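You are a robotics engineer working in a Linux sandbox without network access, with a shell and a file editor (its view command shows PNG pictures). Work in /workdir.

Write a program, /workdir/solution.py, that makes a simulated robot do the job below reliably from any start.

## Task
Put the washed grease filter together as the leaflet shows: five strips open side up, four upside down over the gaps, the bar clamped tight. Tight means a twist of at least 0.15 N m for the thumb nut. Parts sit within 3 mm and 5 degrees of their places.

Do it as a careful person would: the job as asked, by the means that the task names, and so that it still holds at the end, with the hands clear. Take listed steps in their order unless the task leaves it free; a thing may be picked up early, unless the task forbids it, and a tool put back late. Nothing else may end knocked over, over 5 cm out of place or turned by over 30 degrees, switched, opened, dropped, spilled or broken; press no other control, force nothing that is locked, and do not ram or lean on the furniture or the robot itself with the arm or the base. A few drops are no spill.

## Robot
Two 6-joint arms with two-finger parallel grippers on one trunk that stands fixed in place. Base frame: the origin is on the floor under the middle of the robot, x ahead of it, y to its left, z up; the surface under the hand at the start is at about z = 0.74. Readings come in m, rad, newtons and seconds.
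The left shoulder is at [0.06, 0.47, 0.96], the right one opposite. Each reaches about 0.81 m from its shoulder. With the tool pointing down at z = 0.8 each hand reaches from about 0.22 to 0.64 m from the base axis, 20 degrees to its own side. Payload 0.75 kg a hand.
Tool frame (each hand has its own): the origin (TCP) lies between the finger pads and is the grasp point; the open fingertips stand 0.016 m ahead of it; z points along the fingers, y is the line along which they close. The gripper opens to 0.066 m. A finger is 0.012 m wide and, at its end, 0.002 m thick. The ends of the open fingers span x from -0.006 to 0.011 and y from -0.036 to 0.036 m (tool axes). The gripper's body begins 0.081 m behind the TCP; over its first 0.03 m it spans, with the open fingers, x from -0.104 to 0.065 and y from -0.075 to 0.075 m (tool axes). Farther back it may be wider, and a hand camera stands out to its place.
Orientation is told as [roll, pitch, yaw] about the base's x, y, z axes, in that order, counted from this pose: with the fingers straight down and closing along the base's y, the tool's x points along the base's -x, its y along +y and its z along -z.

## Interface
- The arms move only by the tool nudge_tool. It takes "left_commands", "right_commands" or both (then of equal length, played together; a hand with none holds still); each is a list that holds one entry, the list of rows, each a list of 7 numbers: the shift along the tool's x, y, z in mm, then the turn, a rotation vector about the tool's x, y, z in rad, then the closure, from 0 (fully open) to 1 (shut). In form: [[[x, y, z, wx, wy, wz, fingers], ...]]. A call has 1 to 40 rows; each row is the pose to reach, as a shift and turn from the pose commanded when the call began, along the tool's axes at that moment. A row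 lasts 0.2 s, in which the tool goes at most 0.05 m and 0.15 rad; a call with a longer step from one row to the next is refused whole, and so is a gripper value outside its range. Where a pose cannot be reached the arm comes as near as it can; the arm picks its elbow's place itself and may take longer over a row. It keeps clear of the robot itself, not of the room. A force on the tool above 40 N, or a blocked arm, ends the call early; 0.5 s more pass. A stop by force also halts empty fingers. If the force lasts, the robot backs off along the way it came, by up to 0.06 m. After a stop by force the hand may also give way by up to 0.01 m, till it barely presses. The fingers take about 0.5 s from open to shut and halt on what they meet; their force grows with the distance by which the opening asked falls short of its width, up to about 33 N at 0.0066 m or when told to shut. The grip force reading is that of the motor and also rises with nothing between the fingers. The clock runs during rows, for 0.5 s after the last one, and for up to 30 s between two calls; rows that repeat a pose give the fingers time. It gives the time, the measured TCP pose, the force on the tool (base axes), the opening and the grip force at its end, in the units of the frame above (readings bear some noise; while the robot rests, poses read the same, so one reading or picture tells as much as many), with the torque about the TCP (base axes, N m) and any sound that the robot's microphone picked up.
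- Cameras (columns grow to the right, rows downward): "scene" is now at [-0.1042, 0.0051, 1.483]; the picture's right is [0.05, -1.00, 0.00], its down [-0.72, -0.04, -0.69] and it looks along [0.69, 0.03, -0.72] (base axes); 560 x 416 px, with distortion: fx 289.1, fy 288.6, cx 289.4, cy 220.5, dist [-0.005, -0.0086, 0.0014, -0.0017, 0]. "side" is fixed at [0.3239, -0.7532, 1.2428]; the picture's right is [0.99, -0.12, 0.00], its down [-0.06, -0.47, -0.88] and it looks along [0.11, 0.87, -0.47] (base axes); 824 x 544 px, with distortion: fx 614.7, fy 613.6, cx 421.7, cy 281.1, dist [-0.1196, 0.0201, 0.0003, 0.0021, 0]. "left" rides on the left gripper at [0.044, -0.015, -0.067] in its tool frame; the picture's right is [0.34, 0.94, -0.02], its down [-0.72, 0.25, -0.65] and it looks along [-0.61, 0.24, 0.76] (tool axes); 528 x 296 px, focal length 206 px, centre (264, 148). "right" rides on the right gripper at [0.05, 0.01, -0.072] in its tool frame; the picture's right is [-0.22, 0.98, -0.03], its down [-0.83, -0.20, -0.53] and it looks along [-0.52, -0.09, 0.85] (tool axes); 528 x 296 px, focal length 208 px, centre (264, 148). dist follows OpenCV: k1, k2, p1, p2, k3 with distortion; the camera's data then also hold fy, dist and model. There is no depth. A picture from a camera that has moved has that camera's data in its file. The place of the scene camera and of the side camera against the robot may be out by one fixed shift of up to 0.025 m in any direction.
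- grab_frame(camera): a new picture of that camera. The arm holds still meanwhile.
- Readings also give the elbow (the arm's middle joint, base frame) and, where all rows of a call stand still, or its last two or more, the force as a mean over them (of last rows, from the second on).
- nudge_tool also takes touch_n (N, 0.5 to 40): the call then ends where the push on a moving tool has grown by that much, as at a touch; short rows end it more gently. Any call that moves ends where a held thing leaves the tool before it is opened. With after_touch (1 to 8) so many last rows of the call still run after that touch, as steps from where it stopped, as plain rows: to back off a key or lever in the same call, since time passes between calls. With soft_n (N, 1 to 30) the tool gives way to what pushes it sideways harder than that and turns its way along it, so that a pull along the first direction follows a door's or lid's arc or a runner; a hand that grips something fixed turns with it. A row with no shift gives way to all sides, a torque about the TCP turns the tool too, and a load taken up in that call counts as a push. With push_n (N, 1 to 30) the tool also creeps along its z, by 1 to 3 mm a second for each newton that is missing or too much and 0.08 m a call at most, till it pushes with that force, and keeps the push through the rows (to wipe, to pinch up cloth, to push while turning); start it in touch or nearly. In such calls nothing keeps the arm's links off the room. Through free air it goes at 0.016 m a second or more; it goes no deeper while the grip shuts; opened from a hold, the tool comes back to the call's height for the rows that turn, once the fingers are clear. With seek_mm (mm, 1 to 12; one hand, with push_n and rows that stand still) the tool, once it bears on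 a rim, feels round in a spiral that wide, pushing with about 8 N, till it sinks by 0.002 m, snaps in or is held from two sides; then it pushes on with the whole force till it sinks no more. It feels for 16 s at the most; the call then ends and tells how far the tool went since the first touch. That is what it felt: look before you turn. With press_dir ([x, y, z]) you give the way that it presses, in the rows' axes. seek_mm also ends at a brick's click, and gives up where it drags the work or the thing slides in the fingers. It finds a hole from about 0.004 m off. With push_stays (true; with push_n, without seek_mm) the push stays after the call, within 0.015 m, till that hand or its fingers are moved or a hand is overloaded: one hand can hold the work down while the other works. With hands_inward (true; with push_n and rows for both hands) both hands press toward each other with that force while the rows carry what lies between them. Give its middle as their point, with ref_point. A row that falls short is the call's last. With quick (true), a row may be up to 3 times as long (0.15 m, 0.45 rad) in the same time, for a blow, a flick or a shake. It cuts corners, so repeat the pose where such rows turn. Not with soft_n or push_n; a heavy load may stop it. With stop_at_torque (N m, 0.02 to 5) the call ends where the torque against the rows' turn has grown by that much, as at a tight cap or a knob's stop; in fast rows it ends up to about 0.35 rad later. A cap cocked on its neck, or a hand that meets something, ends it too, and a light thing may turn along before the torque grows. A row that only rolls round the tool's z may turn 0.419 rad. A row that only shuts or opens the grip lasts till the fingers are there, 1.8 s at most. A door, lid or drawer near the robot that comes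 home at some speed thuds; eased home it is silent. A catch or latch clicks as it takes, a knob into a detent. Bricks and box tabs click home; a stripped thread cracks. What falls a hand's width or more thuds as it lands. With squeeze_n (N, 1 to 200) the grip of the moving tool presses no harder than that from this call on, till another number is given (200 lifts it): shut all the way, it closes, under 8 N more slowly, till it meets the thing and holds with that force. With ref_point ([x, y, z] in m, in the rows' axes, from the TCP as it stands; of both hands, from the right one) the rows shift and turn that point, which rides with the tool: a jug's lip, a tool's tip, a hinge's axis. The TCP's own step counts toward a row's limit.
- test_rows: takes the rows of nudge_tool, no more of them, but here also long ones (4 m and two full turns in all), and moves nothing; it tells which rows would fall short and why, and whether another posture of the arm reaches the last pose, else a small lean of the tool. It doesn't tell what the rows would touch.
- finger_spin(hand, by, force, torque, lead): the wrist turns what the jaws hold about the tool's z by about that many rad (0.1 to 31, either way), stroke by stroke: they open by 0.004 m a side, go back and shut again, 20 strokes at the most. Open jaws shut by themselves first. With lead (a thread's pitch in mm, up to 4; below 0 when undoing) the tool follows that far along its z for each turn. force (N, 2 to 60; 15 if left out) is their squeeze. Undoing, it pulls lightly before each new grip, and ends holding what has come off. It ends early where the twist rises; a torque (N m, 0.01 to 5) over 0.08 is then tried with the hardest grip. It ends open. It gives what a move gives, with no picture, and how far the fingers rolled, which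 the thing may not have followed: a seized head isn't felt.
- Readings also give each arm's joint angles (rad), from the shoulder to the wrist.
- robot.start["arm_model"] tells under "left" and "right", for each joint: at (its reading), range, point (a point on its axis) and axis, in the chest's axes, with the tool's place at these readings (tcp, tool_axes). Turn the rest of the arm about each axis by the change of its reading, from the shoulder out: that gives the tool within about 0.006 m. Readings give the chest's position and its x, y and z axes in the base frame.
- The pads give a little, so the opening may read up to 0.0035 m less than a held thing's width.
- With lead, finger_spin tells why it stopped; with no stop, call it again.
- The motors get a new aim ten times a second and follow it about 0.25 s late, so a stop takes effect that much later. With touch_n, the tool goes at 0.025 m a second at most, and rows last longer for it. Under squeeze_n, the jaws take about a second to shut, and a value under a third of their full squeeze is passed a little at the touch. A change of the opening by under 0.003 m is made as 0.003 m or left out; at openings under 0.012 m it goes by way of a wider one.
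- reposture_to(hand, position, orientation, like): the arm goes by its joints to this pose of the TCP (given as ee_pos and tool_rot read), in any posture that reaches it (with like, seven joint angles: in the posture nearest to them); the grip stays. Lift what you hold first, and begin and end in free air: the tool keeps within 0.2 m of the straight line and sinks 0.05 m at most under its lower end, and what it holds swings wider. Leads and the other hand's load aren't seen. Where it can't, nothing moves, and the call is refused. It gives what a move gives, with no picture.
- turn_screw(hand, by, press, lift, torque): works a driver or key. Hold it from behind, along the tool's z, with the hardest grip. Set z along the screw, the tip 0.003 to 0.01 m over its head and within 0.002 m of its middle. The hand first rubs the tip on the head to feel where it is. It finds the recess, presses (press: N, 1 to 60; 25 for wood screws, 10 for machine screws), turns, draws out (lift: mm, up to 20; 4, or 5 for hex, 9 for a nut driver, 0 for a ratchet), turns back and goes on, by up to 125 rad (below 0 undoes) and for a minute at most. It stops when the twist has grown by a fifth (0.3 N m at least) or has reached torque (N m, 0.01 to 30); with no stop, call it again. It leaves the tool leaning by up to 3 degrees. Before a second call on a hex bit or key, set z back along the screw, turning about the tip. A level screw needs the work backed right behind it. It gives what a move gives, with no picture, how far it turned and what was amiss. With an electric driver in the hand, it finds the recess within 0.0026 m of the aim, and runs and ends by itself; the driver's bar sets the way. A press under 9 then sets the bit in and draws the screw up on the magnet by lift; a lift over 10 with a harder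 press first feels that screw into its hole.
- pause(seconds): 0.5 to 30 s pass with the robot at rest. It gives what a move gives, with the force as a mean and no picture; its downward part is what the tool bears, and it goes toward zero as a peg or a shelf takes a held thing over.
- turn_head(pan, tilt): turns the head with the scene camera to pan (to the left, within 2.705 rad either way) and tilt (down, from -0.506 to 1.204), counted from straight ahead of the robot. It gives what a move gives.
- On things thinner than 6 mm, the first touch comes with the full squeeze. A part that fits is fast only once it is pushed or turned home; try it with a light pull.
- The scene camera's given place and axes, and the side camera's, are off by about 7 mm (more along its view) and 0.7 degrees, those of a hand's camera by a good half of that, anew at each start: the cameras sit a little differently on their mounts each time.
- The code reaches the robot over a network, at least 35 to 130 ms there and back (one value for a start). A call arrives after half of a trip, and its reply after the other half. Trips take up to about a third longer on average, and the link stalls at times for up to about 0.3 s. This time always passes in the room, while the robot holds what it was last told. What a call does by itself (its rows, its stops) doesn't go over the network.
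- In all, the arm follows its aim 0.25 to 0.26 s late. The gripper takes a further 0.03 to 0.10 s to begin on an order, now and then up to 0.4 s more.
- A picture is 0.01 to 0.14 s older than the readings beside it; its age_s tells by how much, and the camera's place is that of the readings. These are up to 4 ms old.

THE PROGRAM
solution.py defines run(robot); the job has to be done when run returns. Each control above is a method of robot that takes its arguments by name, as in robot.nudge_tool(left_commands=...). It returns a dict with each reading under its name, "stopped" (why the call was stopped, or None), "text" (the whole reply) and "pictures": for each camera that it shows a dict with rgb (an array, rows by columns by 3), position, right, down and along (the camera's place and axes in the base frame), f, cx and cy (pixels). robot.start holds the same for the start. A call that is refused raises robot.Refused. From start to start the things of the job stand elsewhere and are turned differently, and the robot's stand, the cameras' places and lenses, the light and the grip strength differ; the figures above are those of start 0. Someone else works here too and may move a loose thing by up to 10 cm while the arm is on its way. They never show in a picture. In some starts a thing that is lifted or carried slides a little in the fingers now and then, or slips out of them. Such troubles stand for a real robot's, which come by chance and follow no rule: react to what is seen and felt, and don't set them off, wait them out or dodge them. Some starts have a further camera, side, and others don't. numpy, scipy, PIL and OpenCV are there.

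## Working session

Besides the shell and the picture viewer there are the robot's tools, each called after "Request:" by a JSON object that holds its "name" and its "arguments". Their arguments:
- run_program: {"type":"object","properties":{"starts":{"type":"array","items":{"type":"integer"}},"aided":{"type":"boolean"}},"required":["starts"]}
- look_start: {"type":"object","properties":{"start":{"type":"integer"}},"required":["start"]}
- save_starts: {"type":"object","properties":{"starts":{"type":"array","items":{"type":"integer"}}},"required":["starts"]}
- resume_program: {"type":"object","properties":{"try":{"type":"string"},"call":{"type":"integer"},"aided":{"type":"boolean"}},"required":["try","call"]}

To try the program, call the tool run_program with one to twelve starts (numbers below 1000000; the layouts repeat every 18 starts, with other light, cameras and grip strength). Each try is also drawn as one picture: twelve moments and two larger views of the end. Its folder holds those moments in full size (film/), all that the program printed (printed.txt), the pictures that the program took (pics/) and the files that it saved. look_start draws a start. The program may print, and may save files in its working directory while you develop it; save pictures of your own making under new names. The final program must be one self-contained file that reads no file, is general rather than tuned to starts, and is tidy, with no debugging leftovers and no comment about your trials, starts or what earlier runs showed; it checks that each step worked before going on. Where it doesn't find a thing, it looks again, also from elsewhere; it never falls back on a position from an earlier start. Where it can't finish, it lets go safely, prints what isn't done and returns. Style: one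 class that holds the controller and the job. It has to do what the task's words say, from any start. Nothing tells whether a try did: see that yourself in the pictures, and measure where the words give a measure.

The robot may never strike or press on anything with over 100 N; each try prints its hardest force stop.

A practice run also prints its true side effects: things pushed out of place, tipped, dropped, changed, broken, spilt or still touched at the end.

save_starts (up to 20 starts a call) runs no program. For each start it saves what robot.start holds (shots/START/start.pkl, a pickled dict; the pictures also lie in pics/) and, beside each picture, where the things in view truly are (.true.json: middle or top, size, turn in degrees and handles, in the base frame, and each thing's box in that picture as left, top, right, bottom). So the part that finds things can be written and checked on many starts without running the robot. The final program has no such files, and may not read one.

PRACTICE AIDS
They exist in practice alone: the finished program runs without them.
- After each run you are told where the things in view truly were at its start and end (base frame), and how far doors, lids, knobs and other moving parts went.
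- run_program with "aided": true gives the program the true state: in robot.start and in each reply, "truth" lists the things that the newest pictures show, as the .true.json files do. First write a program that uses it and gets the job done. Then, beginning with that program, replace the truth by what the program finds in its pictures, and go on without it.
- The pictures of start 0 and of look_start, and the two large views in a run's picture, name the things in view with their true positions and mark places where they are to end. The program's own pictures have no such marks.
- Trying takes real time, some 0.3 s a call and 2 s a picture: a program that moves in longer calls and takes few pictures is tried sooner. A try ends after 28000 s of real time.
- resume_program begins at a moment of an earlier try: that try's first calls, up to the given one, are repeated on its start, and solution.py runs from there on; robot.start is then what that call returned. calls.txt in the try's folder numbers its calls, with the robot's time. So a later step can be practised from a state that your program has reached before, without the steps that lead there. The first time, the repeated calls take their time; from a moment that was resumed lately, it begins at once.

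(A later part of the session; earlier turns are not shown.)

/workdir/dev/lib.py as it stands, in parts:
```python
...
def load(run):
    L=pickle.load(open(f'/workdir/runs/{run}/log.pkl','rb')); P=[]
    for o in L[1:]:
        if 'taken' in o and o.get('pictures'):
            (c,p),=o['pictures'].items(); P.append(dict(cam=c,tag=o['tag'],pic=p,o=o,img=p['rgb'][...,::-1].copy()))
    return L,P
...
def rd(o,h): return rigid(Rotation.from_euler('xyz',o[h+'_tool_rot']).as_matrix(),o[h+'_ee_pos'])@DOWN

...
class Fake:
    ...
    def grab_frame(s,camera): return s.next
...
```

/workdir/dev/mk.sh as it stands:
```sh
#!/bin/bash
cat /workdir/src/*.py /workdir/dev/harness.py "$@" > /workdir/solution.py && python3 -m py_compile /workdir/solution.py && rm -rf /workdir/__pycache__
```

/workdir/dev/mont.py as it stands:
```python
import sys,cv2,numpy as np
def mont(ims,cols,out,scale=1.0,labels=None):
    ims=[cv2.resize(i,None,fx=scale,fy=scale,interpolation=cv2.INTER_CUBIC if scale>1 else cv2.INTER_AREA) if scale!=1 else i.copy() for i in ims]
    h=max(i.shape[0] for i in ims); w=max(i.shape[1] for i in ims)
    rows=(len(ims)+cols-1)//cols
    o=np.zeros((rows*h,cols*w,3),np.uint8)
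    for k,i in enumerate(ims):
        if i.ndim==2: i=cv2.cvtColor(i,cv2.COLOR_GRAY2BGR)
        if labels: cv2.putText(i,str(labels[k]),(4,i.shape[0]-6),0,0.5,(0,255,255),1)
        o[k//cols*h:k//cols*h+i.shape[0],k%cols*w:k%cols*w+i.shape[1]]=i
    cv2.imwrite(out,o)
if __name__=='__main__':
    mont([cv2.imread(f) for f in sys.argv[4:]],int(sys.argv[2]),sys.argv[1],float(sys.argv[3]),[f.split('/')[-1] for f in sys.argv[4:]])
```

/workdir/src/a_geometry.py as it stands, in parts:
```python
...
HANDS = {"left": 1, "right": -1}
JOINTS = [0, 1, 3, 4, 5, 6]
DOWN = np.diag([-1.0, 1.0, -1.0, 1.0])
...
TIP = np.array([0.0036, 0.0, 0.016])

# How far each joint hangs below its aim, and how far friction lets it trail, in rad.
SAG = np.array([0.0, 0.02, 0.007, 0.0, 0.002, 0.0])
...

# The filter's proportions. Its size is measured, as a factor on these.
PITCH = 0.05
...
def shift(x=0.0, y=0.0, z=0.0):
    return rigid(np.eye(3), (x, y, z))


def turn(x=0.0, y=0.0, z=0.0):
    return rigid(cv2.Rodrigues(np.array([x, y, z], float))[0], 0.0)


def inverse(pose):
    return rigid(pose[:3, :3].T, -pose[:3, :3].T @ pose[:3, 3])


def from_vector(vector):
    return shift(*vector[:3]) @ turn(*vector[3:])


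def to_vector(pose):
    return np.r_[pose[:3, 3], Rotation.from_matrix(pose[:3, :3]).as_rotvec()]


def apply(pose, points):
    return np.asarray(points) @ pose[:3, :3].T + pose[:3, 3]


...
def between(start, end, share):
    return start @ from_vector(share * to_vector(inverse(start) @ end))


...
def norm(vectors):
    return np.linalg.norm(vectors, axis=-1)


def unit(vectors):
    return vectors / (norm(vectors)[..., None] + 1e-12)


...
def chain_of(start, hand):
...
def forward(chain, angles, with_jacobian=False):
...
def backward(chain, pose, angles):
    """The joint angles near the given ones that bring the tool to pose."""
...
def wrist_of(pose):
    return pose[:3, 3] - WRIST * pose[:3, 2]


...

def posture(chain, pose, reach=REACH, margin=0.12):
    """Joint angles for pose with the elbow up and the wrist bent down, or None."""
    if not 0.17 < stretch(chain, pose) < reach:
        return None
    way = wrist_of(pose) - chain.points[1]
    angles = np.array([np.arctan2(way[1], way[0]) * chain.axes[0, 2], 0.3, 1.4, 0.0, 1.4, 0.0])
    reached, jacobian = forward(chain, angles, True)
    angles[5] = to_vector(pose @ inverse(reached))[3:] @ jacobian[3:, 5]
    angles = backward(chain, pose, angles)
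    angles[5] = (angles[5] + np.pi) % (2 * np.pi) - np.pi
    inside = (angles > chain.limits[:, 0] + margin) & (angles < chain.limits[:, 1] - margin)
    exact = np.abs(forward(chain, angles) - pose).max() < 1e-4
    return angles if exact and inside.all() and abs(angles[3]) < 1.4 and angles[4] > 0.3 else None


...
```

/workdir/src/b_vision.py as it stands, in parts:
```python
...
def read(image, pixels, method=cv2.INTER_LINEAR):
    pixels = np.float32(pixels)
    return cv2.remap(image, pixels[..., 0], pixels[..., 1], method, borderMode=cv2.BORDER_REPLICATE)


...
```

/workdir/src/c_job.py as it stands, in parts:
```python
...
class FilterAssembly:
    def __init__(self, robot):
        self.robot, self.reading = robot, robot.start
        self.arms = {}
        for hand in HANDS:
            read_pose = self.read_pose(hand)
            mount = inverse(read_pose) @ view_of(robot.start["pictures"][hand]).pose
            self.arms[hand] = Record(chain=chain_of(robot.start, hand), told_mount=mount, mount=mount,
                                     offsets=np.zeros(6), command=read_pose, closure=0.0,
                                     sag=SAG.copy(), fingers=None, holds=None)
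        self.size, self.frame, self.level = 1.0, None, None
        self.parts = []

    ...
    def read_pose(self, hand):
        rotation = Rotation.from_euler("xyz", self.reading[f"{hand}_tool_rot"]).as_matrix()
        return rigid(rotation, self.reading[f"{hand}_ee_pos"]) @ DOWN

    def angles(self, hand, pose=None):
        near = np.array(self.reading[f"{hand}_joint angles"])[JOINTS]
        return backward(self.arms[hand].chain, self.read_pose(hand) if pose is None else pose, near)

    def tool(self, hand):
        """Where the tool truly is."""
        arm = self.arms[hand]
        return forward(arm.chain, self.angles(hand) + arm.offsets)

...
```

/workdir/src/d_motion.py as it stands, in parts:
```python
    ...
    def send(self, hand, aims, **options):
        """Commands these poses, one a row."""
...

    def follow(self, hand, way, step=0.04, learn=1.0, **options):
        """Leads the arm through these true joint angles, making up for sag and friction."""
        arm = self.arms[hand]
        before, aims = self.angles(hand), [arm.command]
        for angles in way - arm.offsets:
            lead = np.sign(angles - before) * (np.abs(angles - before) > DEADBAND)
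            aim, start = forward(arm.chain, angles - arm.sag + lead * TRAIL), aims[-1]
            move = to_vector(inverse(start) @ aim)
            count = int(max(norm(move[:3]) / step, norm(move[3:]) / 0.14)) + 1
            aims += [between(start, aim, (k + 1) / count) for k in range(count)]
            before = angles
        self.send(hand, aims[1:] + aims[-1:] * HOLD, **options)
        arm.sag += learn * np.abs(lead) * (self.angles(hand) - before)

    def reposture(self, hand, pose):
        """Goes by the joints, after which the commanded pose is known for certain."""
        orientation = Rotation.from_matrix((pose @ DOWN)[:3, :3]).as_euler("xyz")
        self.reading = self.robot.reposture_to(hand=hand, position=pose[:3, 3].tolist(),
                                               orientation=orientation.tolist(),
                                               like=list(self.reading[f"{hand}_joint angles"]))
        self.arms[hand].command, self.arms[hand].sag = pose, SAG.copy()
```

Request:
{"name": "run_program", "arguments": {"starts": [0,1,2], "aided": true}}

```text
start 0: the program ran to its end; ended at 184 s after 146 calls; force stops 0; side effects: none; picture: runs/006_start0/film.png
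truly, at the start (base frame, m): filter frame middle [0.458, 0.046, 0.774], turned -82.0 degrees; baffle strip middle [0.463, 0.223, 0.76], turned -84.0 degrees; baffle strip middle [0.455, 0.276, 0.76], turned 96.0 degrees; baffle strip middle [0.466, 0.328, 0.76], turned 89.0 degrees; baffle strip middle [0.549, 0.415, 0.76], turned -161.0 degrees; baffle strip middle [0.473, 0.478, 0.757], turned -27.0 degrees; baffle strip middle [0.452, -0.143, 0.76], turned 91.0 degrees; baffle strip middle [0.451, -0.199, 0.76], turned 93.0 degrees; baffle strip middle [0.453, -0.247, 0.76], turned 91.0 degrees; baffle strip middle [0.463, -0.304, 0.76], turned 100.0 degrees; clamp bar middle [0.34, 0.198, 0.764], turned 80.0 degrees; thumb nut middle [0.305, 0.308, 0.76], turned 159.0 degrees; thumb nut middle [0.289, -0.217, 0.76], turned 142.0 degrees; filter parts board middle [0.43, 0.05, 0.746], turned -91.0 degrees; leaflet middle [0.741, 0.104, 0.873], turned -82.0 degrees
truly, at the end (base frame, m): filter frame middle [0.458, 0.046, 0.774], turned -82.0 degrees; baffle strip middle [0.463, 0.223, 0.76], turned -84.0 degrees; baffle strip middle [0.455, 0.276, 0.76], turned 96.0 degrees; baffle strip middle [0.466, 0.328, 0.76], turned 89.0 degrees; baffle strip middle [0.549, 0.415, 0.76], turned -161.0 degrees; baffle strip middle [0.473, 0.478, 0.757], turned -27.0 degrees; baffle strip middle [0.452, -0.143, 0.76], turned 91.0 degrees; baffle strip middle [0.451, -0.199, 0.76], turned 93.0 degrees; baffle strip middle [0.453, -0.247, 0.76], turned 91.0 degrees; baffle strip middle [0.463, -0.304, 0.76], turned 100.0 degrees; clamp bar middle [0.34, 0.198, 0.764], turned 80.0 degrees; thumb nut middle [0.305, 0.308, 0.76], turned 159.0 degrees; thumb nut middle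 [0.289, -0.217, 0.76], turned 142.0 degrees; filter parts board middle [0.43, 0.05, 0.746], turned -91.0 degrees; leaflet middle [0.741, 0.104, 0.873], turned -82.0 degrees
0 2.3/8 2.7/7 0.6/6 1.0/5 0.8/8 0.7/3 0.9/2 down [-0.34  0.11 -1.13] [-1. 22.  9. -1.  2.  0.]
2 2.7/3 2.2/3 2.4/11 2.3/9 0.6/2 0.9/3 2.9/7 down [ 0.71 -0.62 -0.68] [-0. 19. 12.  0.  1. -1.]
0 7.7/23 5.2/14 3.1/8 5.2/13 4.2/10 3.2/7 3.2/14 down [-1.41  0.41 -1.94] [-1. 14.  7.  4.  3. -4.]
2 4.0/11 2.9/10 2.2/6 2.7/7 4.3/5 1.5/3 2.5/8 down [-0.18 -0.44 -1.22] [ 0. 19. 14. -2. -1. -1.]
0 6.3/20 4.4/11 3.0/6 2.6/9 2.0/5 2.3/5 1.3/10 down [-1.02 -0.6  -1.03] [-1. 16.  9.  1. -1.  0.]
2 3.6/11 3.0/10 1.0/3 1.8/2 0.4/1 2.2/8 0.9/6 down [-0.71  0.04 -1.05] [-0. 22.  6.  1.  3. -1.]
0 4.2/13 3.4/11 2.6/9 2.4/5 2.5/5 2.8/5 1.6/4 down [-0.26 -0.12 -1.48] [ 0. 18.  9.  2. -0. -1.]
2 2.1/4 2.6/5 1.5/4 2.5/7 1.4/2 2.1/5 1.0/5 down [-0.38  0.67 -2.13] [ 0. 19.  9.  1.  1.  2.]
0 4.2/5 0.9/7 0.9/4 1.5/6 0.8/3 0.7/3 0.5/4 down [-0.37 -0.18  1.  ] [-1. 23. 14.  1. -2.  3.]
2 3.1/7 2.6/12 3.0/7 2.8/5 3.1/5 0.6/3 0.6/2 down [-0.58  0.72 -2.39] [ 1. 18. 16.  0. -2.  1.]
0 6.5/18 4.9/11 3.7/5 2.7/9 2.0/9 2.9/6 3.9/11 down [ 0.13  1.43 -1.89] [-0. 11. 10. -2.  5.  5.]
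2 5.0/7 2.6/7 2.6/7 0.6/4 1.5/5 0.8/6 1.6/5 down [ 0.36 -0.56 -1.62] [-1. 19. 14.  2. -2.  1.]
0 3.3/4 4.4/10 1.2/3 1.6/3 0.9/9 1.9/9 2.8/8 down [-0.1  -0.36  1.54] [ 2. 19. 18.  0. -3.  0.]
2 8.5/20 4.5/16 1.3/4 3.1/9 1.7/3 2.7/13 2.3/8 down [ 0.42 -0.08 -1.91] [-2. 17. 12.  3. -3. -3.]
0 5.3/14 5.0/13 2.4/6 1.0/4 1.2/3 0.5/2 1.3/5 down [-0.91  1.29 -2.35] [ 1. 13.  8.  0. -1.  3.]
2 2.8/9 3.4/8 3.8/6 3.2/10 2.6/6 3.2/9 2.8/4 down [-0.73  0.29 -1.48] [-1. 20.  8.  1.  2.  2.]
calls 147 pics 0 real 114 cpu 1 robot 184

start 1: the program ran to its end; ended at 188 s after 146 calls; force stops 0; side effects: none; picture: runs/006_start1/film.png
truly, at the start (base frame, m): filter frame middle [0.503, -0.008, 0.765], turned -103.0 degrees; baffle strip middle [0.528, 0.161, 0.75], turned 77.0 degrees; baffle strip middle [0.539, 0.21, 0.75], turned 77.0 degrees; baffle strip middle [0.528, 0.266, 0.75], turned 75.0 degrees; baffle strip middle [0.57, 0.305, 0.75], turned 74.0 degrees; baffle strip middle [0.475, 0.374, 0.75], turned 87.0 degrees; baffle strip middle [0.45, -0.174, 0.75], turned 77.0 degrees; baffle strip middle [0.437, -0.229, 0.75], turned -110.0 degrees; baffle strip middle [0.424, -0.285, 0.75], turned 77.0 degrees; baffle strip middle [0.385, -0.338, 0.75], turned 90.0 degrees; clamp bar middle [0.352, 0.026, 0.755], turned -107.0 degrees; thumb nut middle [0.382, 0.299, 0.75], turned -150.0 degrees; thumb nut middle [0.405, -0.403, 0.741], turned 11.0 degrees; filter parts board middle [0.462, 0.002, 0.736], turned -103.0 degrees
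truly, at the end (base frame, m): filter frame middle [0.503, -0.008, 0.765], turned -103.0 degrees; baffle strip middle [0.528, 0.161, 0.75], turned 77.0 degrees; baffle strip middle [0.539, 0.21, 0.75], turned 77.0 degrees; baffle strip middle [0.528, 0.266, 0.75], turned 75.0 degrees; baffle strip middle [0.57, 0.305, 0.75], turned 74.0 degrees; baffle strip middle [0.475, 0.374, 0.75], turned 87.0 degrees; baffle strip middle [0.45, -0.174, 0.75], turned 77.0 degrees; baffle strip middle [0.437, -0.229, 0.75], turned -110.0 degrees; baffle strip middle [0.424, -0.285, 0.75], turned 77.0 degrees; baffle strip middle [0.385, -0.338, 0.75], turned 90.0 degrees; clamp bar middle [0.352, 0.026, 0.755], turned -107.0 degrees; thumb nut middle [0.382, 0.299, 0.75], turned -150.0 degrees; thumb nut middle [0.405, -0.403, 0.741], turned 11.0 degrees; filter parts board middle [0.462, 0.002, 0.736], turned -103.0 degrees; leaflet middle [0.736, -0.055, 0.863], turned -104.0 degrees
0 4.1/5 0.8/8 1.1/5 0.9/4 1.0/5 0.6/3 2.3/5 down [-0.54  0.31 -1.53] [ 2. 22.  8. -1.  2. -0.]
2 1.1/7 2.3/6 0.7/5 1.7/7 0.9/6 1.2/10 1.1/8 down [-0.19 -0.52 -0.38] [-2. 21.  9. -1.  1. -1.]
0 5.7/26 4.0/18 2.1/7 2.8/10 1.6/13 3.5/14 2.4/10 down [ 1.09  0.41 -0.34] [ 3. 11. 10. -4.  1. -0.]
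2 3.6/16 2.6/15 1.8/7 2.1/10 1.7/6 1.4/8 1.3/4 down [-0.48 -0.14 -1.92] [-4. 20.  8.  1.  2. -0.]
0 4.8/16 4.1/12 1.9/12 2.9/10 4.0/15 2.2/10 3.6/15 down [-1.82 -1.1  -1.33] [ 0. 12.  9. -1. -1. -0.]
2 5.1/18 3.2/13 0.6/5 0.6/5 0.8/8 1.1/8 1.0/4 down [ 0.39 -1.36 -1.95] [-3. 20.  9.  1. -1. -2.]
0 3.0/9 3.2/11 2.6/9 2.9/10 2.5/4 3.0/8 2.1/8 down [-0.26  0.88 -0.58] [ 1. 16. 10.  0. -5.  2.]
2 1.7/9 1.7/5 0.8/2 1.9/5 2.6/4 2.3/3 1.6/6 down [ 0.22 -0.73 -1.13] [ 3. 20. 12.  2. -0. -2.]
0 2.6/3 3.6/14 1.2/5 0.8/3 2.3/3 1.5/5 2.6/5 down [ 0.53 -0.38  0.4 ] [-2. 25. 11. -0. -0. -1.]
2 2.6/8 1.9/9 1.5/8 1.1/4 2.5/8 3.2/7 0.8/3 down [ 1.73 -0.28  0.61] [ 0. 20. 12. -1.  1. -1.]
0 8.5/20 5.3/18 1.5/7 2.9/9 1.4/3 1.3/7 3.5/10 down [-0.57  2.73 -2.79] [ 5. 15.  8. -5.  0.  6.]
2 5.8/12 3.0/2 0.9/4 1.3/7 1.2/3 0.7/2 1.4/7 down [-0.14 -0.06 -1.42] [ 0. 19. 12.  0. -1.  3.]
0 1.6/2 2.6/6 0.7/7 0.8/9 2.9/7 2.3/8 1.4/9 down [-2.    0.24 -1.76] [ 0. 18. 14.  2. -3.  3.]
2 5.1/14 3.3/17 2.7/8 2.4/6 3.1/8 1.4/9 1.3/4 down [-0.68  0.22 -1.91] [-2. 17.  9. -0. -2.  1.]
0 3.3/7 3.2/9 1.3/9 2.5/9 3.1/7 2.3/8 3.0/4 down [-0.51  0.79 -2.45] [-4. 16.  7.  1.  1.  0.]
2 3.2/10 2.6/7 3.0/10 2.5/9 0.4/3 0.7/2 0.6/2 down [-0.93  0.09 -1.78] [ 1. 18. 12.  2. -5. -0.]
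calls 147 pics 0 real 113 cpu 1 robot 187

start 2: the program ran to its end; ended at 185 s after 146 calls; force stops 0; side effects: none; picture: runs/006_start2/film.png
truly, at the start (base frame, m): filter frame middle [0.475, 0.09, 0.769], turned -86.0 degrees; baffle strip middle [0.439, 0.268, 0.754], turned -90.0 degrees; baffle strip middle [0.298, 0.388, 0.754], turned 159.0 degrees; baffle strip middle [0.432, 0.354, 0.754], turned -80.0 degrees; baffle strip middle [0.44, 0.413, 0.754], turned 93.0 degrees; baffle strip middle [0.468, 0.488, 0.754], turned -72.0 degrees; baffle strip middle [0.479, -0.077, 0.754], turned -83.0 degrees; baffle strip middle [0.488, -0.142, 0.754], turned -86.0 degrees; baffle strip middle [0.487, -0.202, 0.754], turned -80.0 degrees; baffle strip middle [0.495, -0.261, 0.754], turned -84.0 degrees; clamp bar middle [0.349, 0.023, 0.759], turned -82.0 degrees; thumb nut middle [0.569, 0.279, 0.754], turned -172.0 degrees; thumb nut middle [0.379, -0.191, 0.754], turned 55.0 degrees; filter parts board middle [0.43, 0.087, 0.74], turned -87.0 degrees
truly, at the end (base frame, m): filter frame middle [0.475, 0.09, 0.769], turned -86.0 degrees; baffle strip middle [0.439, 0.268, 0.754], turned -90.0 degrees; baffle strip middle [0.298, 0.388, 0.754], turned 159.0 degrees; baffle strip middle [0.432, 0.354, 0.754], turned -80.0 degrees; baffle strip middle [0.44, 0.413, 0.754], turned 93.0 degrees; baffle strip middle [0.468, 0.488, 0.754], turned -72.0 degrees; baffle strip middle [0.479, -0.077, 0.754], turned -83.0 degrees; baffle strip middle [0.488, -0.142, 0.754], turned -86.0 degrees; baffle strip middle [0.487, -0.202, 0.754], turned -80.0 degrees; baffle strip middle [0.495, -0.261, 0.754], turned -84.0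 degrees; clamp bar middle [0.349, 0.023, 0.759], turned -82.0 degrees; thumb nut middle [0.569, 0.279, 0.754], turned -172.0 degrees; thumb nut middle [0.379, -0.191, 0.754], turned 55.0 degrees; filter parts board middle [0.43, 0.087, 0.74], turned -87.0 degrees; leaflet middle [0.741, 0.161, 0.867], turned -78.0 degrees
0 2.9/8 1.1/9 1.4/5 0.6/3 0.5/4 1.7/3 0.9/4 down [-2.04  0.71 -2.73] [ 1. 21. 13.  0.  1.  1.]
2 2.4/8 1.7/10 0.6/4 2.7/7 1.5/4 2.7/5 1.1/4 down [ 0.51 -0.12 -3.18] [ 1. 22.  8.  1.  3. -0.]
0 6.4/26 4.2/15 2.0/5 3.8/10 4.0/12 3.1/10 3.5/7 down [-0.51 -0.49 -1.34] [ 2. 12.  9. -0. -1.  1.]
2 5.3/8 4.0/9 2.5/9 4.0/11 3.5/12 5.2/15 2.4/7 down [-0.28  0.86 -3.22] [ 2. 17. 13.  1. -1. -2.]
0 6.0/20 4.6/17 1.1/6 3.4/11 3.7/10 3.7/8 3.1/7 down [ 0.18 -0.1  -1.33] [ 1. 16.  9.  3. -1. -4.]
2 1.6/10 1.0/10 2.1/7 1.4/7 0.9/7 0.7/3 1.5/3 down [-0.11 -0.26 -1.85] [ 1. 22.  7.  0.  3.  2.]
0 4.8/16 5.1/16 3.3/10 2.6/5 2.6/6 3.5/11 0.8/3 down [-0.96 -0.12 -0.78] [ 1. 21.  6.  1.  1.  2.]
2 1.0/6 2.7/9 2.4/6 3.1/8 3.7/9 3.9/13 2.1/9 down [ 0.32 -0.13 -1.83] [ 2. 20.  8.  1.  5.  2.]
0 2.6/6 1.5/10 2.0/6 1.2/10 1.1/9 1.2/8 1.6/7 down [0.13 0.02 0.4 ] [ 1. 26.  9.  1. -0.  2.]
2 3.4/7 2.2/9 2.9/5 4.5/9 2.2/9 0.6/4 1.0/0 down [-0.47  0.42 -0.79] [ 2. 24. 10. -2.  0. -3.]
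0 7.9/22 4.5/15 3.2/11 2.6/10 3.5/14 3.2/13 3.4/10 down [-2.37  2.93 -2.99] [-2. 12.  6.  7.  4. -7.]
2 5.3/8 2.4/6 0.4/8 1.4/9 1.9/8 2.0/8 3.1/9 down [-0.74  0.64 -0.42] [-1. 23.  7.  2.  0.  1.]
0 3.8/5 3.5/10 2.5/3 2.2/7 0.2/4 1.7/7 2.3/11 down [-0.8   0.64 -2.16] [-1. 21. 12. -0.  1. -1.]
2 6.1/15 5.2/20 2.5/9 3.1/12 2.1/6 2.9/6 2.6/8 down [ 0.62  0.32 -1.51] [ 5. 18. 10.  1. -0.  3.]
0 4.4/14 2.9/13 2.2/7 1.7/8 3.6/12 2.4/10 4.6/19 down [-0.51  0.99 -2.15] [ 2. 17.  8.  1.  1.  2.]
2 2.8/7 3.5/16 1.5/7 1.1/3 1.8/3 2.5/5 0.9/5 down [-0.43 -0.31 -1.78] [ 0. 18. 10.  3.  4.  0.]
calls 147 pics 0 real 112 cpu 1 robot 185
```

```bash
cd /workdir && export OMP_NUM_THREADS=1 && cat >> dev/lib.py <<'EOF'
def commands(L,h):
    c=rd(L[0],h)
    for o in L:
        kw=o.get('kw',{})
        if o.get('call')=='reposture_to' and kw['hand']==h: c=rd({h+'_tool_rot':kw['orientation'],h+'_ee_pos':kw['position']},h)
        if h+'_commands' in kw and o['call']=='nudge_tool':
            c=c@from_vector(np.array(kw[h+'_commands'][0][-1][:6])/np.repeat([1000,1],3))
            if o['stopped']: c=rd(o,h)
        yield o,c
EOF
cat > dev/t6.py <<'EOF'
from lib import *
L=pickle.load(open('/workdir/runs/006_start0/log.pkl','rb'))
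ch=chain_of(L[0],'left'); pc=None
I=lambda x:' '.join('%4d'%v for v in np.rint(x*1000))
for i,(o,C) in enumerate(commands(L,'left')):
    q0=np.array(o['left_joint angles'])[JOINTS]; q=backward(ch,rd(o,'left'),q0); c=backward(ch,C,q0)
    if 3<=i<48: print(o['tag'][:2],'dc',I(c-pc),'| dq',I(q0-pq),'| e',I(q0-c),'| n',I(q-q0))
    pc,pq=c,q0
EOF
python3 dev/t6.py
```

```text
go dc -143  322  111    0 -457 -1108 | dq -138  323  110    0 -450 -1094 | e    5    8    0    0    7   15 | n   -1    0    0    1   -2   -1
se dc    4  -33  -21    0    2   -5 | dq    0   -4   -9    0   -2  -11 | e    1   36   12    0    3    9 | n    0    0    2    1   -1    1
se dc    0   31   20    0    0   17 | dq    0    4    4    0    4    0 | e    1   10   -5    0    7   -8 | n    0    0    0    0   -2    0
se dc    0  -31    2    0   -3    2 | dq    0   -6    7    4   -7    0 | e    1   35    1    4    3  -10 | n    0    2   -2    1    2   -1
se dc    0   31  -19   -3    3    2 | dq    0    0    0   -5   -6    5 | e    1    4   20    2   -7   -8 | n    1    1    0   -2    0    2
se dc   -4    1   -2    7    3  -17 | dq   -2    4   -7    3    9   -1 | e    3    7   15   -3   -1    8 | n    0    1    1    1   -1    0
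se dc    9  -31   19   -7   -3    8 | dq    0   -5    7    2    0   -2 | e   -6   33    3    7    2   -2 | n    0    2   -2   -2    1    0
se dc    1   31  -19   -1    0    0 | dq    0    1   -2   -7   -5    0 | e   -7    3   20    1   -3   -2 | n    1    2   -1   -1    1    1
do dc   -4   26   28    5  -39    0 | dq    0   30   11    5  -32    0 | e   -3    7    3    1    4   -2 | n    1    1   -3    0    2   -1
go dc -403 -157   94   38   92  647 | dq -397 -136   99   35   88  640 | e    4   29    7   -2    0   -9 | n   -1    0    0    0    0   -1
se dc    4   38  -25   -8   -4    3 | dq    0   10   -5    0   -7    2 | e    0    0   27    6   -3  -10 | n    0    2   -1   -1   -1    0
se dc   -4  -32   -1   -1    3   -8 | dq    0   -3   -4   -5    0    2 | e    4   29   24    2   -6    0 | n    0    0    0    0   -1   -1
se dc    4   31   19    7    4    0 | dq    0    7    0    3   12    0 | e    0    5    5   -3    2    0 | n    0    0    0    0   -1    0
se dc   -4  -33    1   -3   -8    0 | dq    0   -7    2    0   -5    0 | e    4   31    6    0    5    0 | n    0    2   -2    0    0    0
se dc    0   15    1    0    2    0 | dq    0    0    4    0   -6    0 | e    5   17    9    0   -3    0 | n    0    1   -1   -1    0    1
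se dc   -1    0  -20    0    3   -8 | dq   -2    0  -11   -2    6    0 | e    3   17   18   -2    0    8 | n    0    2    0    1   -1    0
se dc    8    0   22    0   -3    7 | dq    2    0   11    0   -6    0 | e   -3   17    7   -2   -3    1 | n   -1    2   -1    1    0    0
do dc   -4   40   12    1  -41   -1 | dq    0   28    8    4  -36   -2 | e    1    5    3    2    2    0 | n   -1    1   -1    1    1    1
go dc -251 -757 1037   69 -549 -807 | dq -247 -744 1028   66 -545 -798 | e    5   18   -6   -1    6    9 | n   -1    2    0    4   -1   -5
se dc    4   44    9  -12    2   19 | dq   -5   25   16   -2   -1   -5 | e   -4    0    0    8    3  -15 | n    2    0    0    0   -3    1
se dc    4  -35  -21    3    3   -7 | dq    5  -25   -7   -5    5    9 | e   -3    9   15    0    5    2 | n    2    3   -1   -2    0    4
se dc  -10   37   18    3   -9   -8 | dq    0   23    9    4  -11   -4 | e    7   -4    5    1    3    6 | n    0    3   -1    2    1   -2
se dc   -1  -35  -22   -3    8    8 | dq    0  -17  -14   -4   11    6 | e    7   14   13    1    6    4 | n    1    0   -1   -1    0    0
se dc   -1   35   21    3   -9   -8 | dq    0   19    9    2  -11   -4 | e    8   -2    1    0    4    8 | n    0    3   -2    4   -2   -2
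se dc    0  -36  -19   -3   10    7 | dq   -7  -23   -2    2    2   -7 | e    1   11   18    5   -4   -6 | n    1    2    0    1   -1   -1
se dc   11   36   -1    0    2    8 | dq    0   23   -4   -2    7    4 | e   -9   -2   15    3    1  -10 | n    2    2    0    1   -2    0
do dc   -2   52   38   17  -82  -33 | dq    7   54   19   10  -75  -18 | e    0    1   -4   -5    8    5 | n    0    2    2    3   -1   -1
go dc 1045  609 -1023 -223  567 1903 | dq 1048  618 -1008 -219  560 1892 | e    2   10   11   -1    2   -6 | n    0   -1    0    0   -1    0
se dc  -16  -40   22   13   -4  -22 | dq  -16  -18    8   17    0  -12 | e    2   32   -3    3    6    4 | n    0    1   -1    0   -1   -2
se dc   12   33  -20  -11    0   20 | dq    5    9   -1  -10   -7    9 | e   -5    8   16    4   -1   -7 | n    1    0    1   -1    0    1
se dc    2  -31   -2    4    3  -18 | dq    4   -7   -6    0    7   -7 | e   -3   32   11    0    3    3 | n   -1    0    2   -1   -1    1
se dc   -4   33   18    0   -3   18 | dq    0    3   16    0   -9    5 | e    1    2    9    0   -3  -10 | n    0    0    1    0    0    0
se dc    0    1  -25    0    3   -8 | dq    0    6  -17    0    7    2 | e    1    7   17    0    1    1 | n   -1    0   -1    1    0   -1
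se dc    4  -32   21    0   -3    0 | dq    0   -7    1    3   -1    0 | e   -3   32   -3    3    3    1 | n    0    0    1    0    0    0
se dc   -4   31    1   -3    0   -8 | dq    0    3    9   -7   -4    0 | e    1    4    5   -1   -1    9 | n   -1    0    1    0   -2   -1
do dc    0   25   10    3  -42   12 | dq    0   26   12    4  -43    1 | e    1    4    7    0   -2   -3 | n    0    0    0   -1    0    1
go dc -1250 -558  705   81 -238 -1214 | dq -1248 -542  697   82 -233 -1207 | e    3   20   -1    1    2    4 | n   -1    0    1   -1    0   -1
se dc   11   44    5  -11    3   19 | dq    1   22   12  -13   -3    7 | e   -7   -2    5    0   -3   -8 | n    2    1   -1    0   -1    2
se dc   -8  -35  -21    9    3  -19 | dq    0  -12  -12    2    7    0 | e    1   21   14   -7    1   12 | n    0    2    0    3   -1   -2
se dc    9   31   21    1   -8    7 | dq    0   12    5   11   -4   -6 | e   -7    2   -2    3    4   -1 | n    1    2    0   -1   -1    2
se dc   -4  -35    1   -9    7    0 | dq    0  -17    3   -7    2    0 | e   -3   20    0    4    0   -1 | n    2    1   -1   -1    0    3
se dc   -4   34  -19    7   -7    0 | dq    0   19   -6    0   -3    0 | e    1    5   13   -3    4   -1 | n    0    1   -1    0    0    0
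se dc    8  -36   21   -3    4    0 | dq    2  -21   10    0   -4    0 | e   -6   19    2    0   -4   -1 | n    1    2    0    0   -2    1
se dc   -9   34  -21    0    3    0 | dq    0   19  -10    0    7    0 | e    3    4   13    0    0   -1 | n    1    2    0   -1    0    1
do dc    3   36   38   -2  -66    3 | dq    0   32   27    0  -64    0 | e    0    0    2    2    2   -4 | n    1    1    0   -1   -2    1
```

```bash
cd /workdir && export OMP_NUM_THREADS=1 && cat > dev/e1.py <<'EOF'
def main(r):
    J=r.job=FilterAssembly(r); h='left'; a=J.arms[h]
    J.reposture('right',shift(0.3,-0.45,1.05)@DOWN); T=shift(0.42,0.15,0.92)@DOWN; J.reposture(h,T)
    q=J.angles(h,T); d=np.array([1,1,-1.5,-1,1,1])/1000
    for step,hold,n in ((40,0,1),(0,0,6),(0,5,3),(2,0,12),(-40,0,1),(-2,3,12),(-8,0,10),(40,0,1),(8,3,10)):
        for i in range(n):
            q=q+step*d; r.tag=f'{step}/{hold}'; J.send(h,[forward(a.chain,q)]*(1+hold))
    for i in range(4):
        r.tag='pause'; J.reading=r.pause(seconds=0.5); r.grab_frame(camera=h)
EOF
dev/mk.sh dev/e1.py
```

```text
(no output)
```

Request:
{"name": "run_program", "arguments": {"starts": [0], "aided": true}}

```text
start 0: the program ran to its end; ended at 70 s after 66 calls; force stops 0; side effects: none; picture: runs/007_start0/film.png
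truly, at the start (base frame, m): filter frame middle [0.458, 0.046, 0.774], turned -82.0 degrees; baffle strip middle [0.463, 0.223, 0.76], turned -84.0 degrees; baffle strip middle [0.455, 0.276, 0.76], turned 96.0 degrees; baffle strip middle [0.466, 0.328, 0.76], turned 89.0 degrees; baffle strip middle [0.549, 0.415, 0.76], turned -161.0 degrees; baffle strip middle [0.473, 0.478, 0.757], turned -27.0 degrees; baffle strip middle [0.452, -0.143, 0.76], turned 91.0 degrees; baffle strip middle [0.451, -0.199, 0.76], turned 93.0 degrees; baffle strip middle [0.453, -0.247, 0.76], turned 91.0 degrees; baffle strip middle [0.463, -0.304, 0.76], turned 100.0 degrees; clamp bar middle [0.34, 0.198, 0.764], turned 80.0 degrees; thumb nut middle [0.305, 0.308, 0.76], turned 159.0 degrees; thumb nut middle [0.289, -0.217, 0.76], turned 142.0 degrees; filter parts board middle [0.43, 0.05, 0.746], turned -91.0 degrees; leaflet middle [0.741, 0.104, 0.873], turned -82.0 degrees
truly, at the end (base frame, m): filter frame middle [0.458, 0.046, 0.774], turned -82.0 degrees; baffle strip middle [0.463, 0.223, 0.76], turned -84.0 degrees; baffle strip middle [0.455, 0.276, 0.76], turned 96.0 degrees; baffle strip middle [0.466, 0.328, 0.76], turned 89.0 degrees; baffle strip middle [0.549, 0.415, 0.76], turned -161.0 degrees; baffle strip middle [0.473, 0.478, 0.757], turned -27.0 degrees; baffle strip middle [0.452, -0.143, 0.76], turned 91.0 degrees; baffle strip middle [0.451, -0.199, 0.76], turned 93.0 degrees; baffle strip middle [0.453, -0.247, 0.76], turned 91.0 degrees; baffle strip middle [0.463, -0.304, 0.76], turned 100.0 degrees; clamp bar middle [0.34, 0.198, 0.764], turned 80.0 degrees; thumb nut middle [0.305, 0.308, 0.76], turned 159.0 degrees; thumb nut middle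 [0.289, -0.217, 0.76], turned 142.0 degrees; filter parts board middle [0.43, 0.05, 0.746], turned -91.0 degrees; leaflet middle [0.741, 0.104, 0.873], turned -82.0 degrees
calls 67 pics 4 real 41 cpu 0 robot 70
```

```bash
cd /workdir && export OMP_NUM_THREADS=1 && cat > dev/t6.py <<'EOF'
from lib import *
L=pickle.load(open('/workdir/runs/007_start0/log.pkl','rb'))
ch=chain_of(L[0],'left'); pc=None
I=lambda x:' '.join('%d'%v for v in np.rint(x*1000))
for i,(o,C) in enumerate(commands(L,'left')):
    q0=np.array(o['left_joint angles'])[JOINTS]; q=backward(ch,rd(o,'left'),q0); c=backward(ch,C,q0)
    if o.get('call')=='grab_frame': print(o['pictures']['left']['position']*1000,o['pictures']['left']['along']*1000)
    elif 3<=i: print(o['tag'],'dq',I(q0-pq),'| e',I(q0-c),'|',*np.round((rd(o,'left')-C)[:3,3]*1000,1))
    pc,pq=c,q0
EOF
python3 dev/t6.py
```

```text
40/0 dq 38 37 -37 -28 30 20 | e -2 3 25 9 -5 -8 | -4.6 3.7 -8.6
0/0 dq 0 0 -2 -1 2 0 | e -2 3 23 8 -3 -8 | -4.4 3.8 -8.6
0/0 dq 0 0 0 0 0 0 | e -2 3 23 8 -3 -8 | -4.4 3.8 -8.6
0/0 dq 0 0 0 0 0 0 | e -2 3 23 8 -3 -8 | -4.4 3.8 -8.6
0/0 dq 0 0 0 0 0 0 | e -2 3 23 8 -3 -8 | -4.4 3.8 -8.6
0/0 dq 0 0 0 0 0 0 | e -2 3 23 8 -3 -8 | -4.4 3.8 -8.6
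0/0 dq 0 0 0 0 0 0 | e -2 3 23 8 -3 -8 | -4.4 3.8 -8.6
0/5 dq 0 0 0 0 0 0 | e -2 3 23 8 -3 -8 | -4.4 3.8 -8.6
0/5 dq 0 0 0 0 0 0 | e -2 3 23 8 -3 -8 | -4.4 3.8 -8.6
0/5 dq 0 0 0 0 0 0 | e -2 3 23 8 -3 -8 | -4.4 3.8 -8.6
2/0 dq 2 4 -5 -11 2 6 | e -2 5 21 -1 -3 -4 | -2.6 4.5 -8.4
2/0 dq 0 0 0 0 0 0 | e -4 3 24 1 -5 -6 | -2.5 5.2 -8.3
2/0 dq 2 1 -2 0 0 1 | e -4 2 25 3 -7 -7 | -3.0 5.1 -9.1
2/0 dq 2 9 -14 -3 10 2 | e -4 9 14 2 1 -7 | -2.1 4.8 -8.6
2/0 dq 1 2 -3 -2 4 2 | e -5 9 14 2 3 -7 | -1.6 4.8 -8.7
2/0 dq 0 2 -2 0 0 2 | e -7 9 15 4 1 -7 | -1.8 4.9 -8.8
2/0 dq 4 0 0 0 0 1 | e -5 7 18 6 -1 -8 | -2.5 4.6 -8.9
2/0 dq 5 1 -2 -9 1 7 | e -2 6 19 -1 -2 -3 | -2.5 4.0 -8.8
2/0 dq 2 0 -1 -2 0 2 | e -2 4 21 -1 -4 -3 | -2.8 4.3 -8.9
2/0 dq 0 0 0 0 0 0 | e -4 2 24 1 -6 -5 | -2.6 5.0 -8.8
2/0 dq 2 4 -2 0 0 2 | e -4 4 25 3 -8 -5 | -2.7 4.3 -8.9
2/0 dq 5 7 -12 -3 11 2 | e -1 9 16 2 1 -5 | -3.3 3.4 -8.5
-40/0 dq -33 -12 41 35 -33 -27 | e 6 37 -3 -3 8 8 | -2.9 0.3 -17.0
-2/3 dq 0 -4 6 0 -6 0 | e 8 35 0 -5 4 10 | -3.4 -0.2 -17.1
-2/3 dq 0 -3 7 0 -3 -1 | e 10 34 4 -7 3 11 | -4.0 -0.0 -17.2
-2/3 dq -6 -6 8 3 -9 -4 | e 6 30 9 -6 -4 9 | -3.7 0.2 -17.1
-2/3 dq 0 0 0 0 0 -2 | e 8 32 6 -8 -2 9 | -3.6 -0.3 -17.2
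-2/3 dq -6 -1 0 11 0 -6 | e 4 33 3 1 0 5 | -2.7 0.4 -16.7
-2/3 dq 0 0 0 0 0 0 | e 6 35 0 -1 2 7 | -2.9 -0.3 -16.8
-2/3 dq -2 -2 6 0 -2 -2 | e 6 35 3 -3 2 7 | -3.1 0.1 -17.1
-2/3 dq -2 -5 5 0 -1 -2 | e 6 32 5 -5 3 7 | -3.5 0.6 -17.2
-2/3 dq -2 -7 12 3 -11 -2 | e 6 27 14 -4 -6 7 | -4.1 1.0 -16.5
-2/3 dq -1 0 0 0 0 -1 | e 7 29 11 -6 -4 8 | -4.0 0.6 -16.6
-2/3 dq 0 0 0 0 0 0 | e 9 31 8 -8 -2 10 | -3.8 0.5 -16.9
-2/3 dq -7 0 0 11 0 -7 | e 4 33 5 1 0 5 | -3.5 0.2 -16.9
-8/0 dq -6 -9 11 5 -8 -7 | e 6 32 4 -2 0 6 | -3.4 -0.2 -16.9
-8/0 dq -8 -12 17 3 -13 -4 | e 6 28 9 -7 -5 10 | -3.1 0.8 -16.5
-8/0 dq -7 -7 14 9 -8 -9 | e 7 29 11 -6 -5 9 | -3.7 0.7 -16.8
-8/0 dq -11 -6 5 12 0 -12 | e 4 31 4 -2 3 5 | -3.1 1.3 -16.4
-8/0 dq -7 -8 12 6 -9 -7 | e 5 31 4 -4 2 6 | -3.3 0.4 -16.0
-8/0 dq -7 -7 13 7 -11 -9 | e 6 32 5 -5 -1 5 | -2.8 0.7 -16.4
-8/0 dq -7 -11 15 7 -12 -1 | e 7 29 8 -6 -5 12 | -3.2 0.6 -16.6
-8/0 dq -10 -5 7 12 0 -11 | e 5 32 3 -2 3 9 | -3.4 0.3 -16.4
-8/0 dq -7 -7 11 9 -9 -10 | e 6 33 2 -1 2 7 | -3.0 -0.4 -16.5
-8/0 dq -11 -12 14 7 -8 -12 | e 3 29 4 -2 2 3 | -2.9 1.0 -14.9
40/0 dq 37 14 -42 -35 33 36 | e 0 3 22 3 -5 -1 | -4.4 2.9 -7.9
8/3 dq 3 10 -18 -9 16 5 | e -5 5 16 2 3 -4 | -2.9 4.5 -7.3
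8/3 dq 7 7 -7 -4 3 6 | e -6 4 21 6 -2 -6 | -3.4 4.7 -8.4
8/3 dq 11 11 -17 -14 11 12 | e -3 7 16 0 1 -2 | -2.5 4.5 -8.3
8/3 dq 5 8 -14 -3 10 7 | e -6 7 14 5 3 -3 | -2.6 4.5 -7.8
8/3 dq 12 11 -16 -12 10 7 | e -2 10 10 1 5 -4 | -2.6 3.5 -7.8
8/3 dq 9 3 -3 -9 0 10 | e -1 5 19 0 -3 -2 | -3.0 3.9 -8.5
8/3 dq 5 9 -11 -5 9 6 | e -4 6 20 3 -2 -4 | -3.0 4.3 -8.8
8/3 dq 7 9 -14 -4 9 5 | e -5 7 18 7 -1 -7 | -2.8 4.4 -9.3
8/3 dq 11 7 -8 -14 7 12 | e -2 6 22 1 -2 -3 | -3.1 4.6 -9.3
8/3 dq 7 12 -18 -3 10 5 | e -3 10 16 6 0 -6 | -3.1 4.2 -9.4
pause dq 0 0 0 0 0 0 | e -3 10 16 6 0 -6 | -3.1 4.2 -9.4
[370.2 122.9 974.6] [ 603.4  272.9 -749.2]
pause dq 0 0 0 0 0 0 | e -3 10 16 6 0 -6 | -3.1 4.2 -9.4
[370.2 122.9 974.6] [ 603.4  272.9 -749.2]
pause dq 0 0 0 0 0 0 | e -3 10 16 6 0 -6 | -3.1 4.2 -9.4
[370.2 122.9 974.6] [ 603.4  272.9 -749.2]
pause dq 0 0 0 0 0 0 | e -3 10 16 6 0 -6 | -3.1 4.2 -9.4
[370.2 122.9 974.6] [ 603.4  272.9 -749.2]
```

```bash
cd /workdir && export OMP_NUM_THREADS=1 && cat > dev/t6.py <<'EOF'
from lib import *
np.set_printoptions(precision=1)
ALL=[]
for k in (0,1,2,3,10,13):
    L=pickle.load(open(f'/workdir/runs/005_start{k}/log.pkl','rb'))
    for h in HANDS:
        ch=chain_of(L[0],h); R=[]; pc=None
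        for o in L[1:]:
            if o['tag']!='move': continue
            q=np.array(o[h+'_joint angles'])[JOINTS]; C=o['cmd'][h]; c=backward(ch,C,q)
            if pc is not None and norm(c-pc)>0.05:
                T=forward(ch,c+(pc-c)*0.1); T[:3,3]+=wrist_of(C)+(wrist_of(PC)-wrist_of(C))*0.1-wrist_of(T); d=c-backward(ch,T,c)
                w=wrist_of(C)-ch.points[1]; R.append(np.r_[q-c,d,norm(w[:2]),C[:2,2]@unit(w[:2])])
            pc,PC=c,C
        R=np.array(R); out=[]
        for j in range(6):
            m=np.abs(R[:,6+j])>0.006; s=np.sign(R[m,6+j]); r=R[m,12]-0.45
            A=np.c_[s*0+1,-s] if j!=1 else np.c_[s*0+1,-s,r,-s*r]
            x=np.linalg.lstsq(A,R[m,j],rcond=None)[0]; out.append('%s'%(x*1000))
        print(k,h[0],*out); ALL.append(R)
R=np.concatenate(ALL)
for j in (1,2,4):
    m=np.abs(R[:,6+j])>0.006; s=np.sign(R[m,6+j]); r=R[m,12]-0.45; t=R[m,13]
    A=np.c_[s*0+1,-s,r,-s*r,t,-s*t]; x=np.linalg.lstsq(A,R[m,j],rcond=None)[0]; print(j,x*1000,np.std(A@x-R[m,j])*1000)
EOF
python3 dev/t6.py
```

```text
0 l [-2.1  3.1] [ 8.5 10.5 40.8 41.5] [-2.3  6.3] [6.4 1.8] [4.4 3.4] [-6.9  4.1]
0 r [-1.7  2.7] [12.2 11.  50.8 36.2] [-5.6  8.6] [ 1.3 -0.9] [6. 2.] [-4.1  3.6]
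1 l [-4.8  4.4] [ 6.7  9.4  2.6 36.3] [2.9 7. ] [13.4  4.5] [0.8 1.6] [-10.5   1.8]
1 r [-0.  3.] [11.3 11.9 59.  36.4] [-3.3  8.1] [-7.6  3. ] [5.  2.6] [-1.6  2.4]
2 l [-2.3  3.7] [ 8.6 10.8 22.1 45.8] [1.5 8.7] [9.6 2.3] [1.5 2.5] [-8.3  2.5]
2 r [-2.8  3. ] [ 7.4  9.8 36.8 52.7] [0.3 5.6] [4.3 0.8] [2.7 0.9] [-5.8 -0.1]
3 l [-3.6  2.8] [ 6.9 10.4 35.6 57.9] [0.7 8.9] [9.7 2.6] [1.1 3.1] [-8.4  1.9]
3 r [-1.4  4. ] [ 7.9 12.  49.7 47.2] [-0.7  7. ] [-3.2 -2.9] [2.5 3.5] [-2.   2.2]
10 l [-1.1  3.2] [ 9.2 11.7 30.1 45.8] [0.7 7.1] [ 9.3 -0.3] [0.4 0.7] [-4.4  3.8]
10 r [-4.3  2. ] [ 6.4  9.6 14.6 42.6] [2.5 8.8] [ 3.5 -1.1] [1.5 2.3] [-8.  -0.3]
13 l [-2.4  3.2] [ 6.3 10.2 17.6 48.8] [3.5 8.8] [5.3 0.9] [-0.4  1.6] [-9.   1.8]
13 r [-4.1  2.5] [ 6.5  8.2 29.9 14.5] [0.4 6.8] [0.4 4.2] [4.5 0. ] [-5.1  1.8]
1 [ 7.7  9.9 29.8 39.   1.5  2.5] 5.168479573892107
2 [  0.    8.9 -56.2 -25.1   0.6   1.5] 6.436662360864182
4 [ 1.4  2.  35.6 -0.8  6.9  0.7] 4.772674897495723
```

```bash
cd /workdir && export OMP_NUM_THREADS=1 && python3 - <<'EOF'
s=open('src/a_geometry.py').read()
a=s.index("# How far each joint hangs"); b=s.index("# The filter's proportions")
s=s[:a]+s[b:]
s=s.replace('''def posture(''','''def give(chain, angles):
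    """How far each joint hangs off its aim, and how far friction lets it trail, in rad."""
    load = 0.042 * max(norm((wrist_of(forward(chain, angles)) - chain.points[1])[:2]) - 0.2, 0.07)
    return (np.array([0.0, 0.005 + load, 0.011, 0.0, 0.001, 0.0]),
            np.array([0.004, load, 0.008, 0.003, 0.002, 0.006]))


def posture(''')
open('src/a_geometry.py','w').write(s)
s=open('src/c_job.py').read()
s=s.replace("sag=SAG.copy(),","bias=np.zeros(6), lead=np.zeros(6),")
open('src/c_job.py','w').write(s)
s=open('src/d_motion.py').read()
a=s.index("    def follow"); b=s.index("    def reposture")
s=s[:a]+'''    def aims(self, hand, way, leads, step=0.04):
        """The poses to command for these true joint angles, each reached from a given side."""
        arm = self.arms[hand]
        aims = [arm.command]
        for angles, arm.lead in zip(way, leads):
            sag, trail = give(arm.chain, angles)
            start = aims[-1]
            aim = forward(arm.chain, angles - arm.offsets - arm.bias - sag + arm.lead * trail)
            move = to_vector(inverse(start) @ aim)
            count = int(max(norm(move[:3]) / step, norm(move[3:]) / 0.14)) + 1
            aims += [between(start, aim, (k + 1) / count) for k in range(count)]
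        return aims[1:]

    def follow(self, hand, way, step=0.04, **options):
        """Leads the arm through these true joint angles."""
        arm = self.arms[hand]
        leads = [arm.lead]
        for change in np.diff([self.angles(hand) + arm.offsets, *way], axis=0):
            leads.append(np.clip(leads[-1] + change / 0.006, -1, 1))
        self.send(hand, self.aims(hand, way, leads[1:], step), **options)

    def settle(self, hand, pose, points=(TIP,), within=0.0005, tries=6):
        """Brings points of the tool over their places. Every joint comes in from the side that a
        way down goes on from, so that friction acts alike each time."""
        arm = self.arms[hand]
        angles = backward(arm.chain, pose, self.angles(hand))
        lead = np.where(backward(arm.chain, shift(z=-0.01) @ pose, angles) - angles > -0.001, 1, -1)
        back = angles - lead * (0.003, 0.006, 0.005, 0.005, 0.005, 0.005)
        for attempt in range(tries):
            self.send(hand, self.aims(hand, [back, back, angles], [-lead, -lead, lead]))
            miss = apply(self.tool(hand), points) - apply(pose, points)
            DEBUG2(miss)
            if norm(miss * (1, 1, 0.4)).max() < within:
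                break
            arm.bias += (self.angles(hand) + arm.offsets - angles) / min(attempt + 1, 2.5)

'''+s[b:]
s=s.replace("self.arms[hand].command, self.arms[hand].sag = pose, SAG.copy()","self.arms[hand].command, self.arms[hand].bias = pose, np.zeros(6)")
open('src/d_motion.py','w').write(s)
EOF
cat > dev/e1.py <<'EOF'
E=[]
def DEBUG2(m): E.append('%.1f'%(1000*norm(m*(1,1,.4)).max()))
def main(r):
    J=r.job=FilterAssembly(r); rng=np.random.default_rng(0); h='left'; a=J.arms[h]
    J.reposture('right',shift(0.3,-0.45,1.05)@DOWN); J.reposture(h,J.read_pose(h)); pts=np.array([[.1,0,.02],[-.1,0,.02]])
    for trial in range(14):
        while True:
            T=shift(rng.uniform(.35,.5),rng.uniform(0,.3),rng.uniform(.82,.83))@turn(z=rng.uniform(-1,1))@turn(y=rng.uniform(-.4,.1))@DOWN; q=posture(a.chain,T)
            if q is not None: break
        r.tag='go'; q0=J.angles(h); J.follow(h,np.linspace(q0,q,8)[1:]); E.clear(); e=(J.tool(h)-T)[:3,3]*1000
        r.tag='settle'; J.settle(h,T,pts,0,7); T=J.tool(h); o=[]
        for z in (.005,.015):
            r.tag='down'; J.send(h,[shift(z=-.005*(1+(z>.01)))@a.command]); o.append((apply(J.tool(h),pts)-apply(shift(z=-z)@T,pts)).ravel()[[0,1,4,5]]*1000)
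        print(e.round(1),' '.join(E),'down',*np.round(o,1),np.rint(a.bias*1000).astype(int))
EOF
dev/mk.sh dev/e1.py
```

```text
(no output)
```

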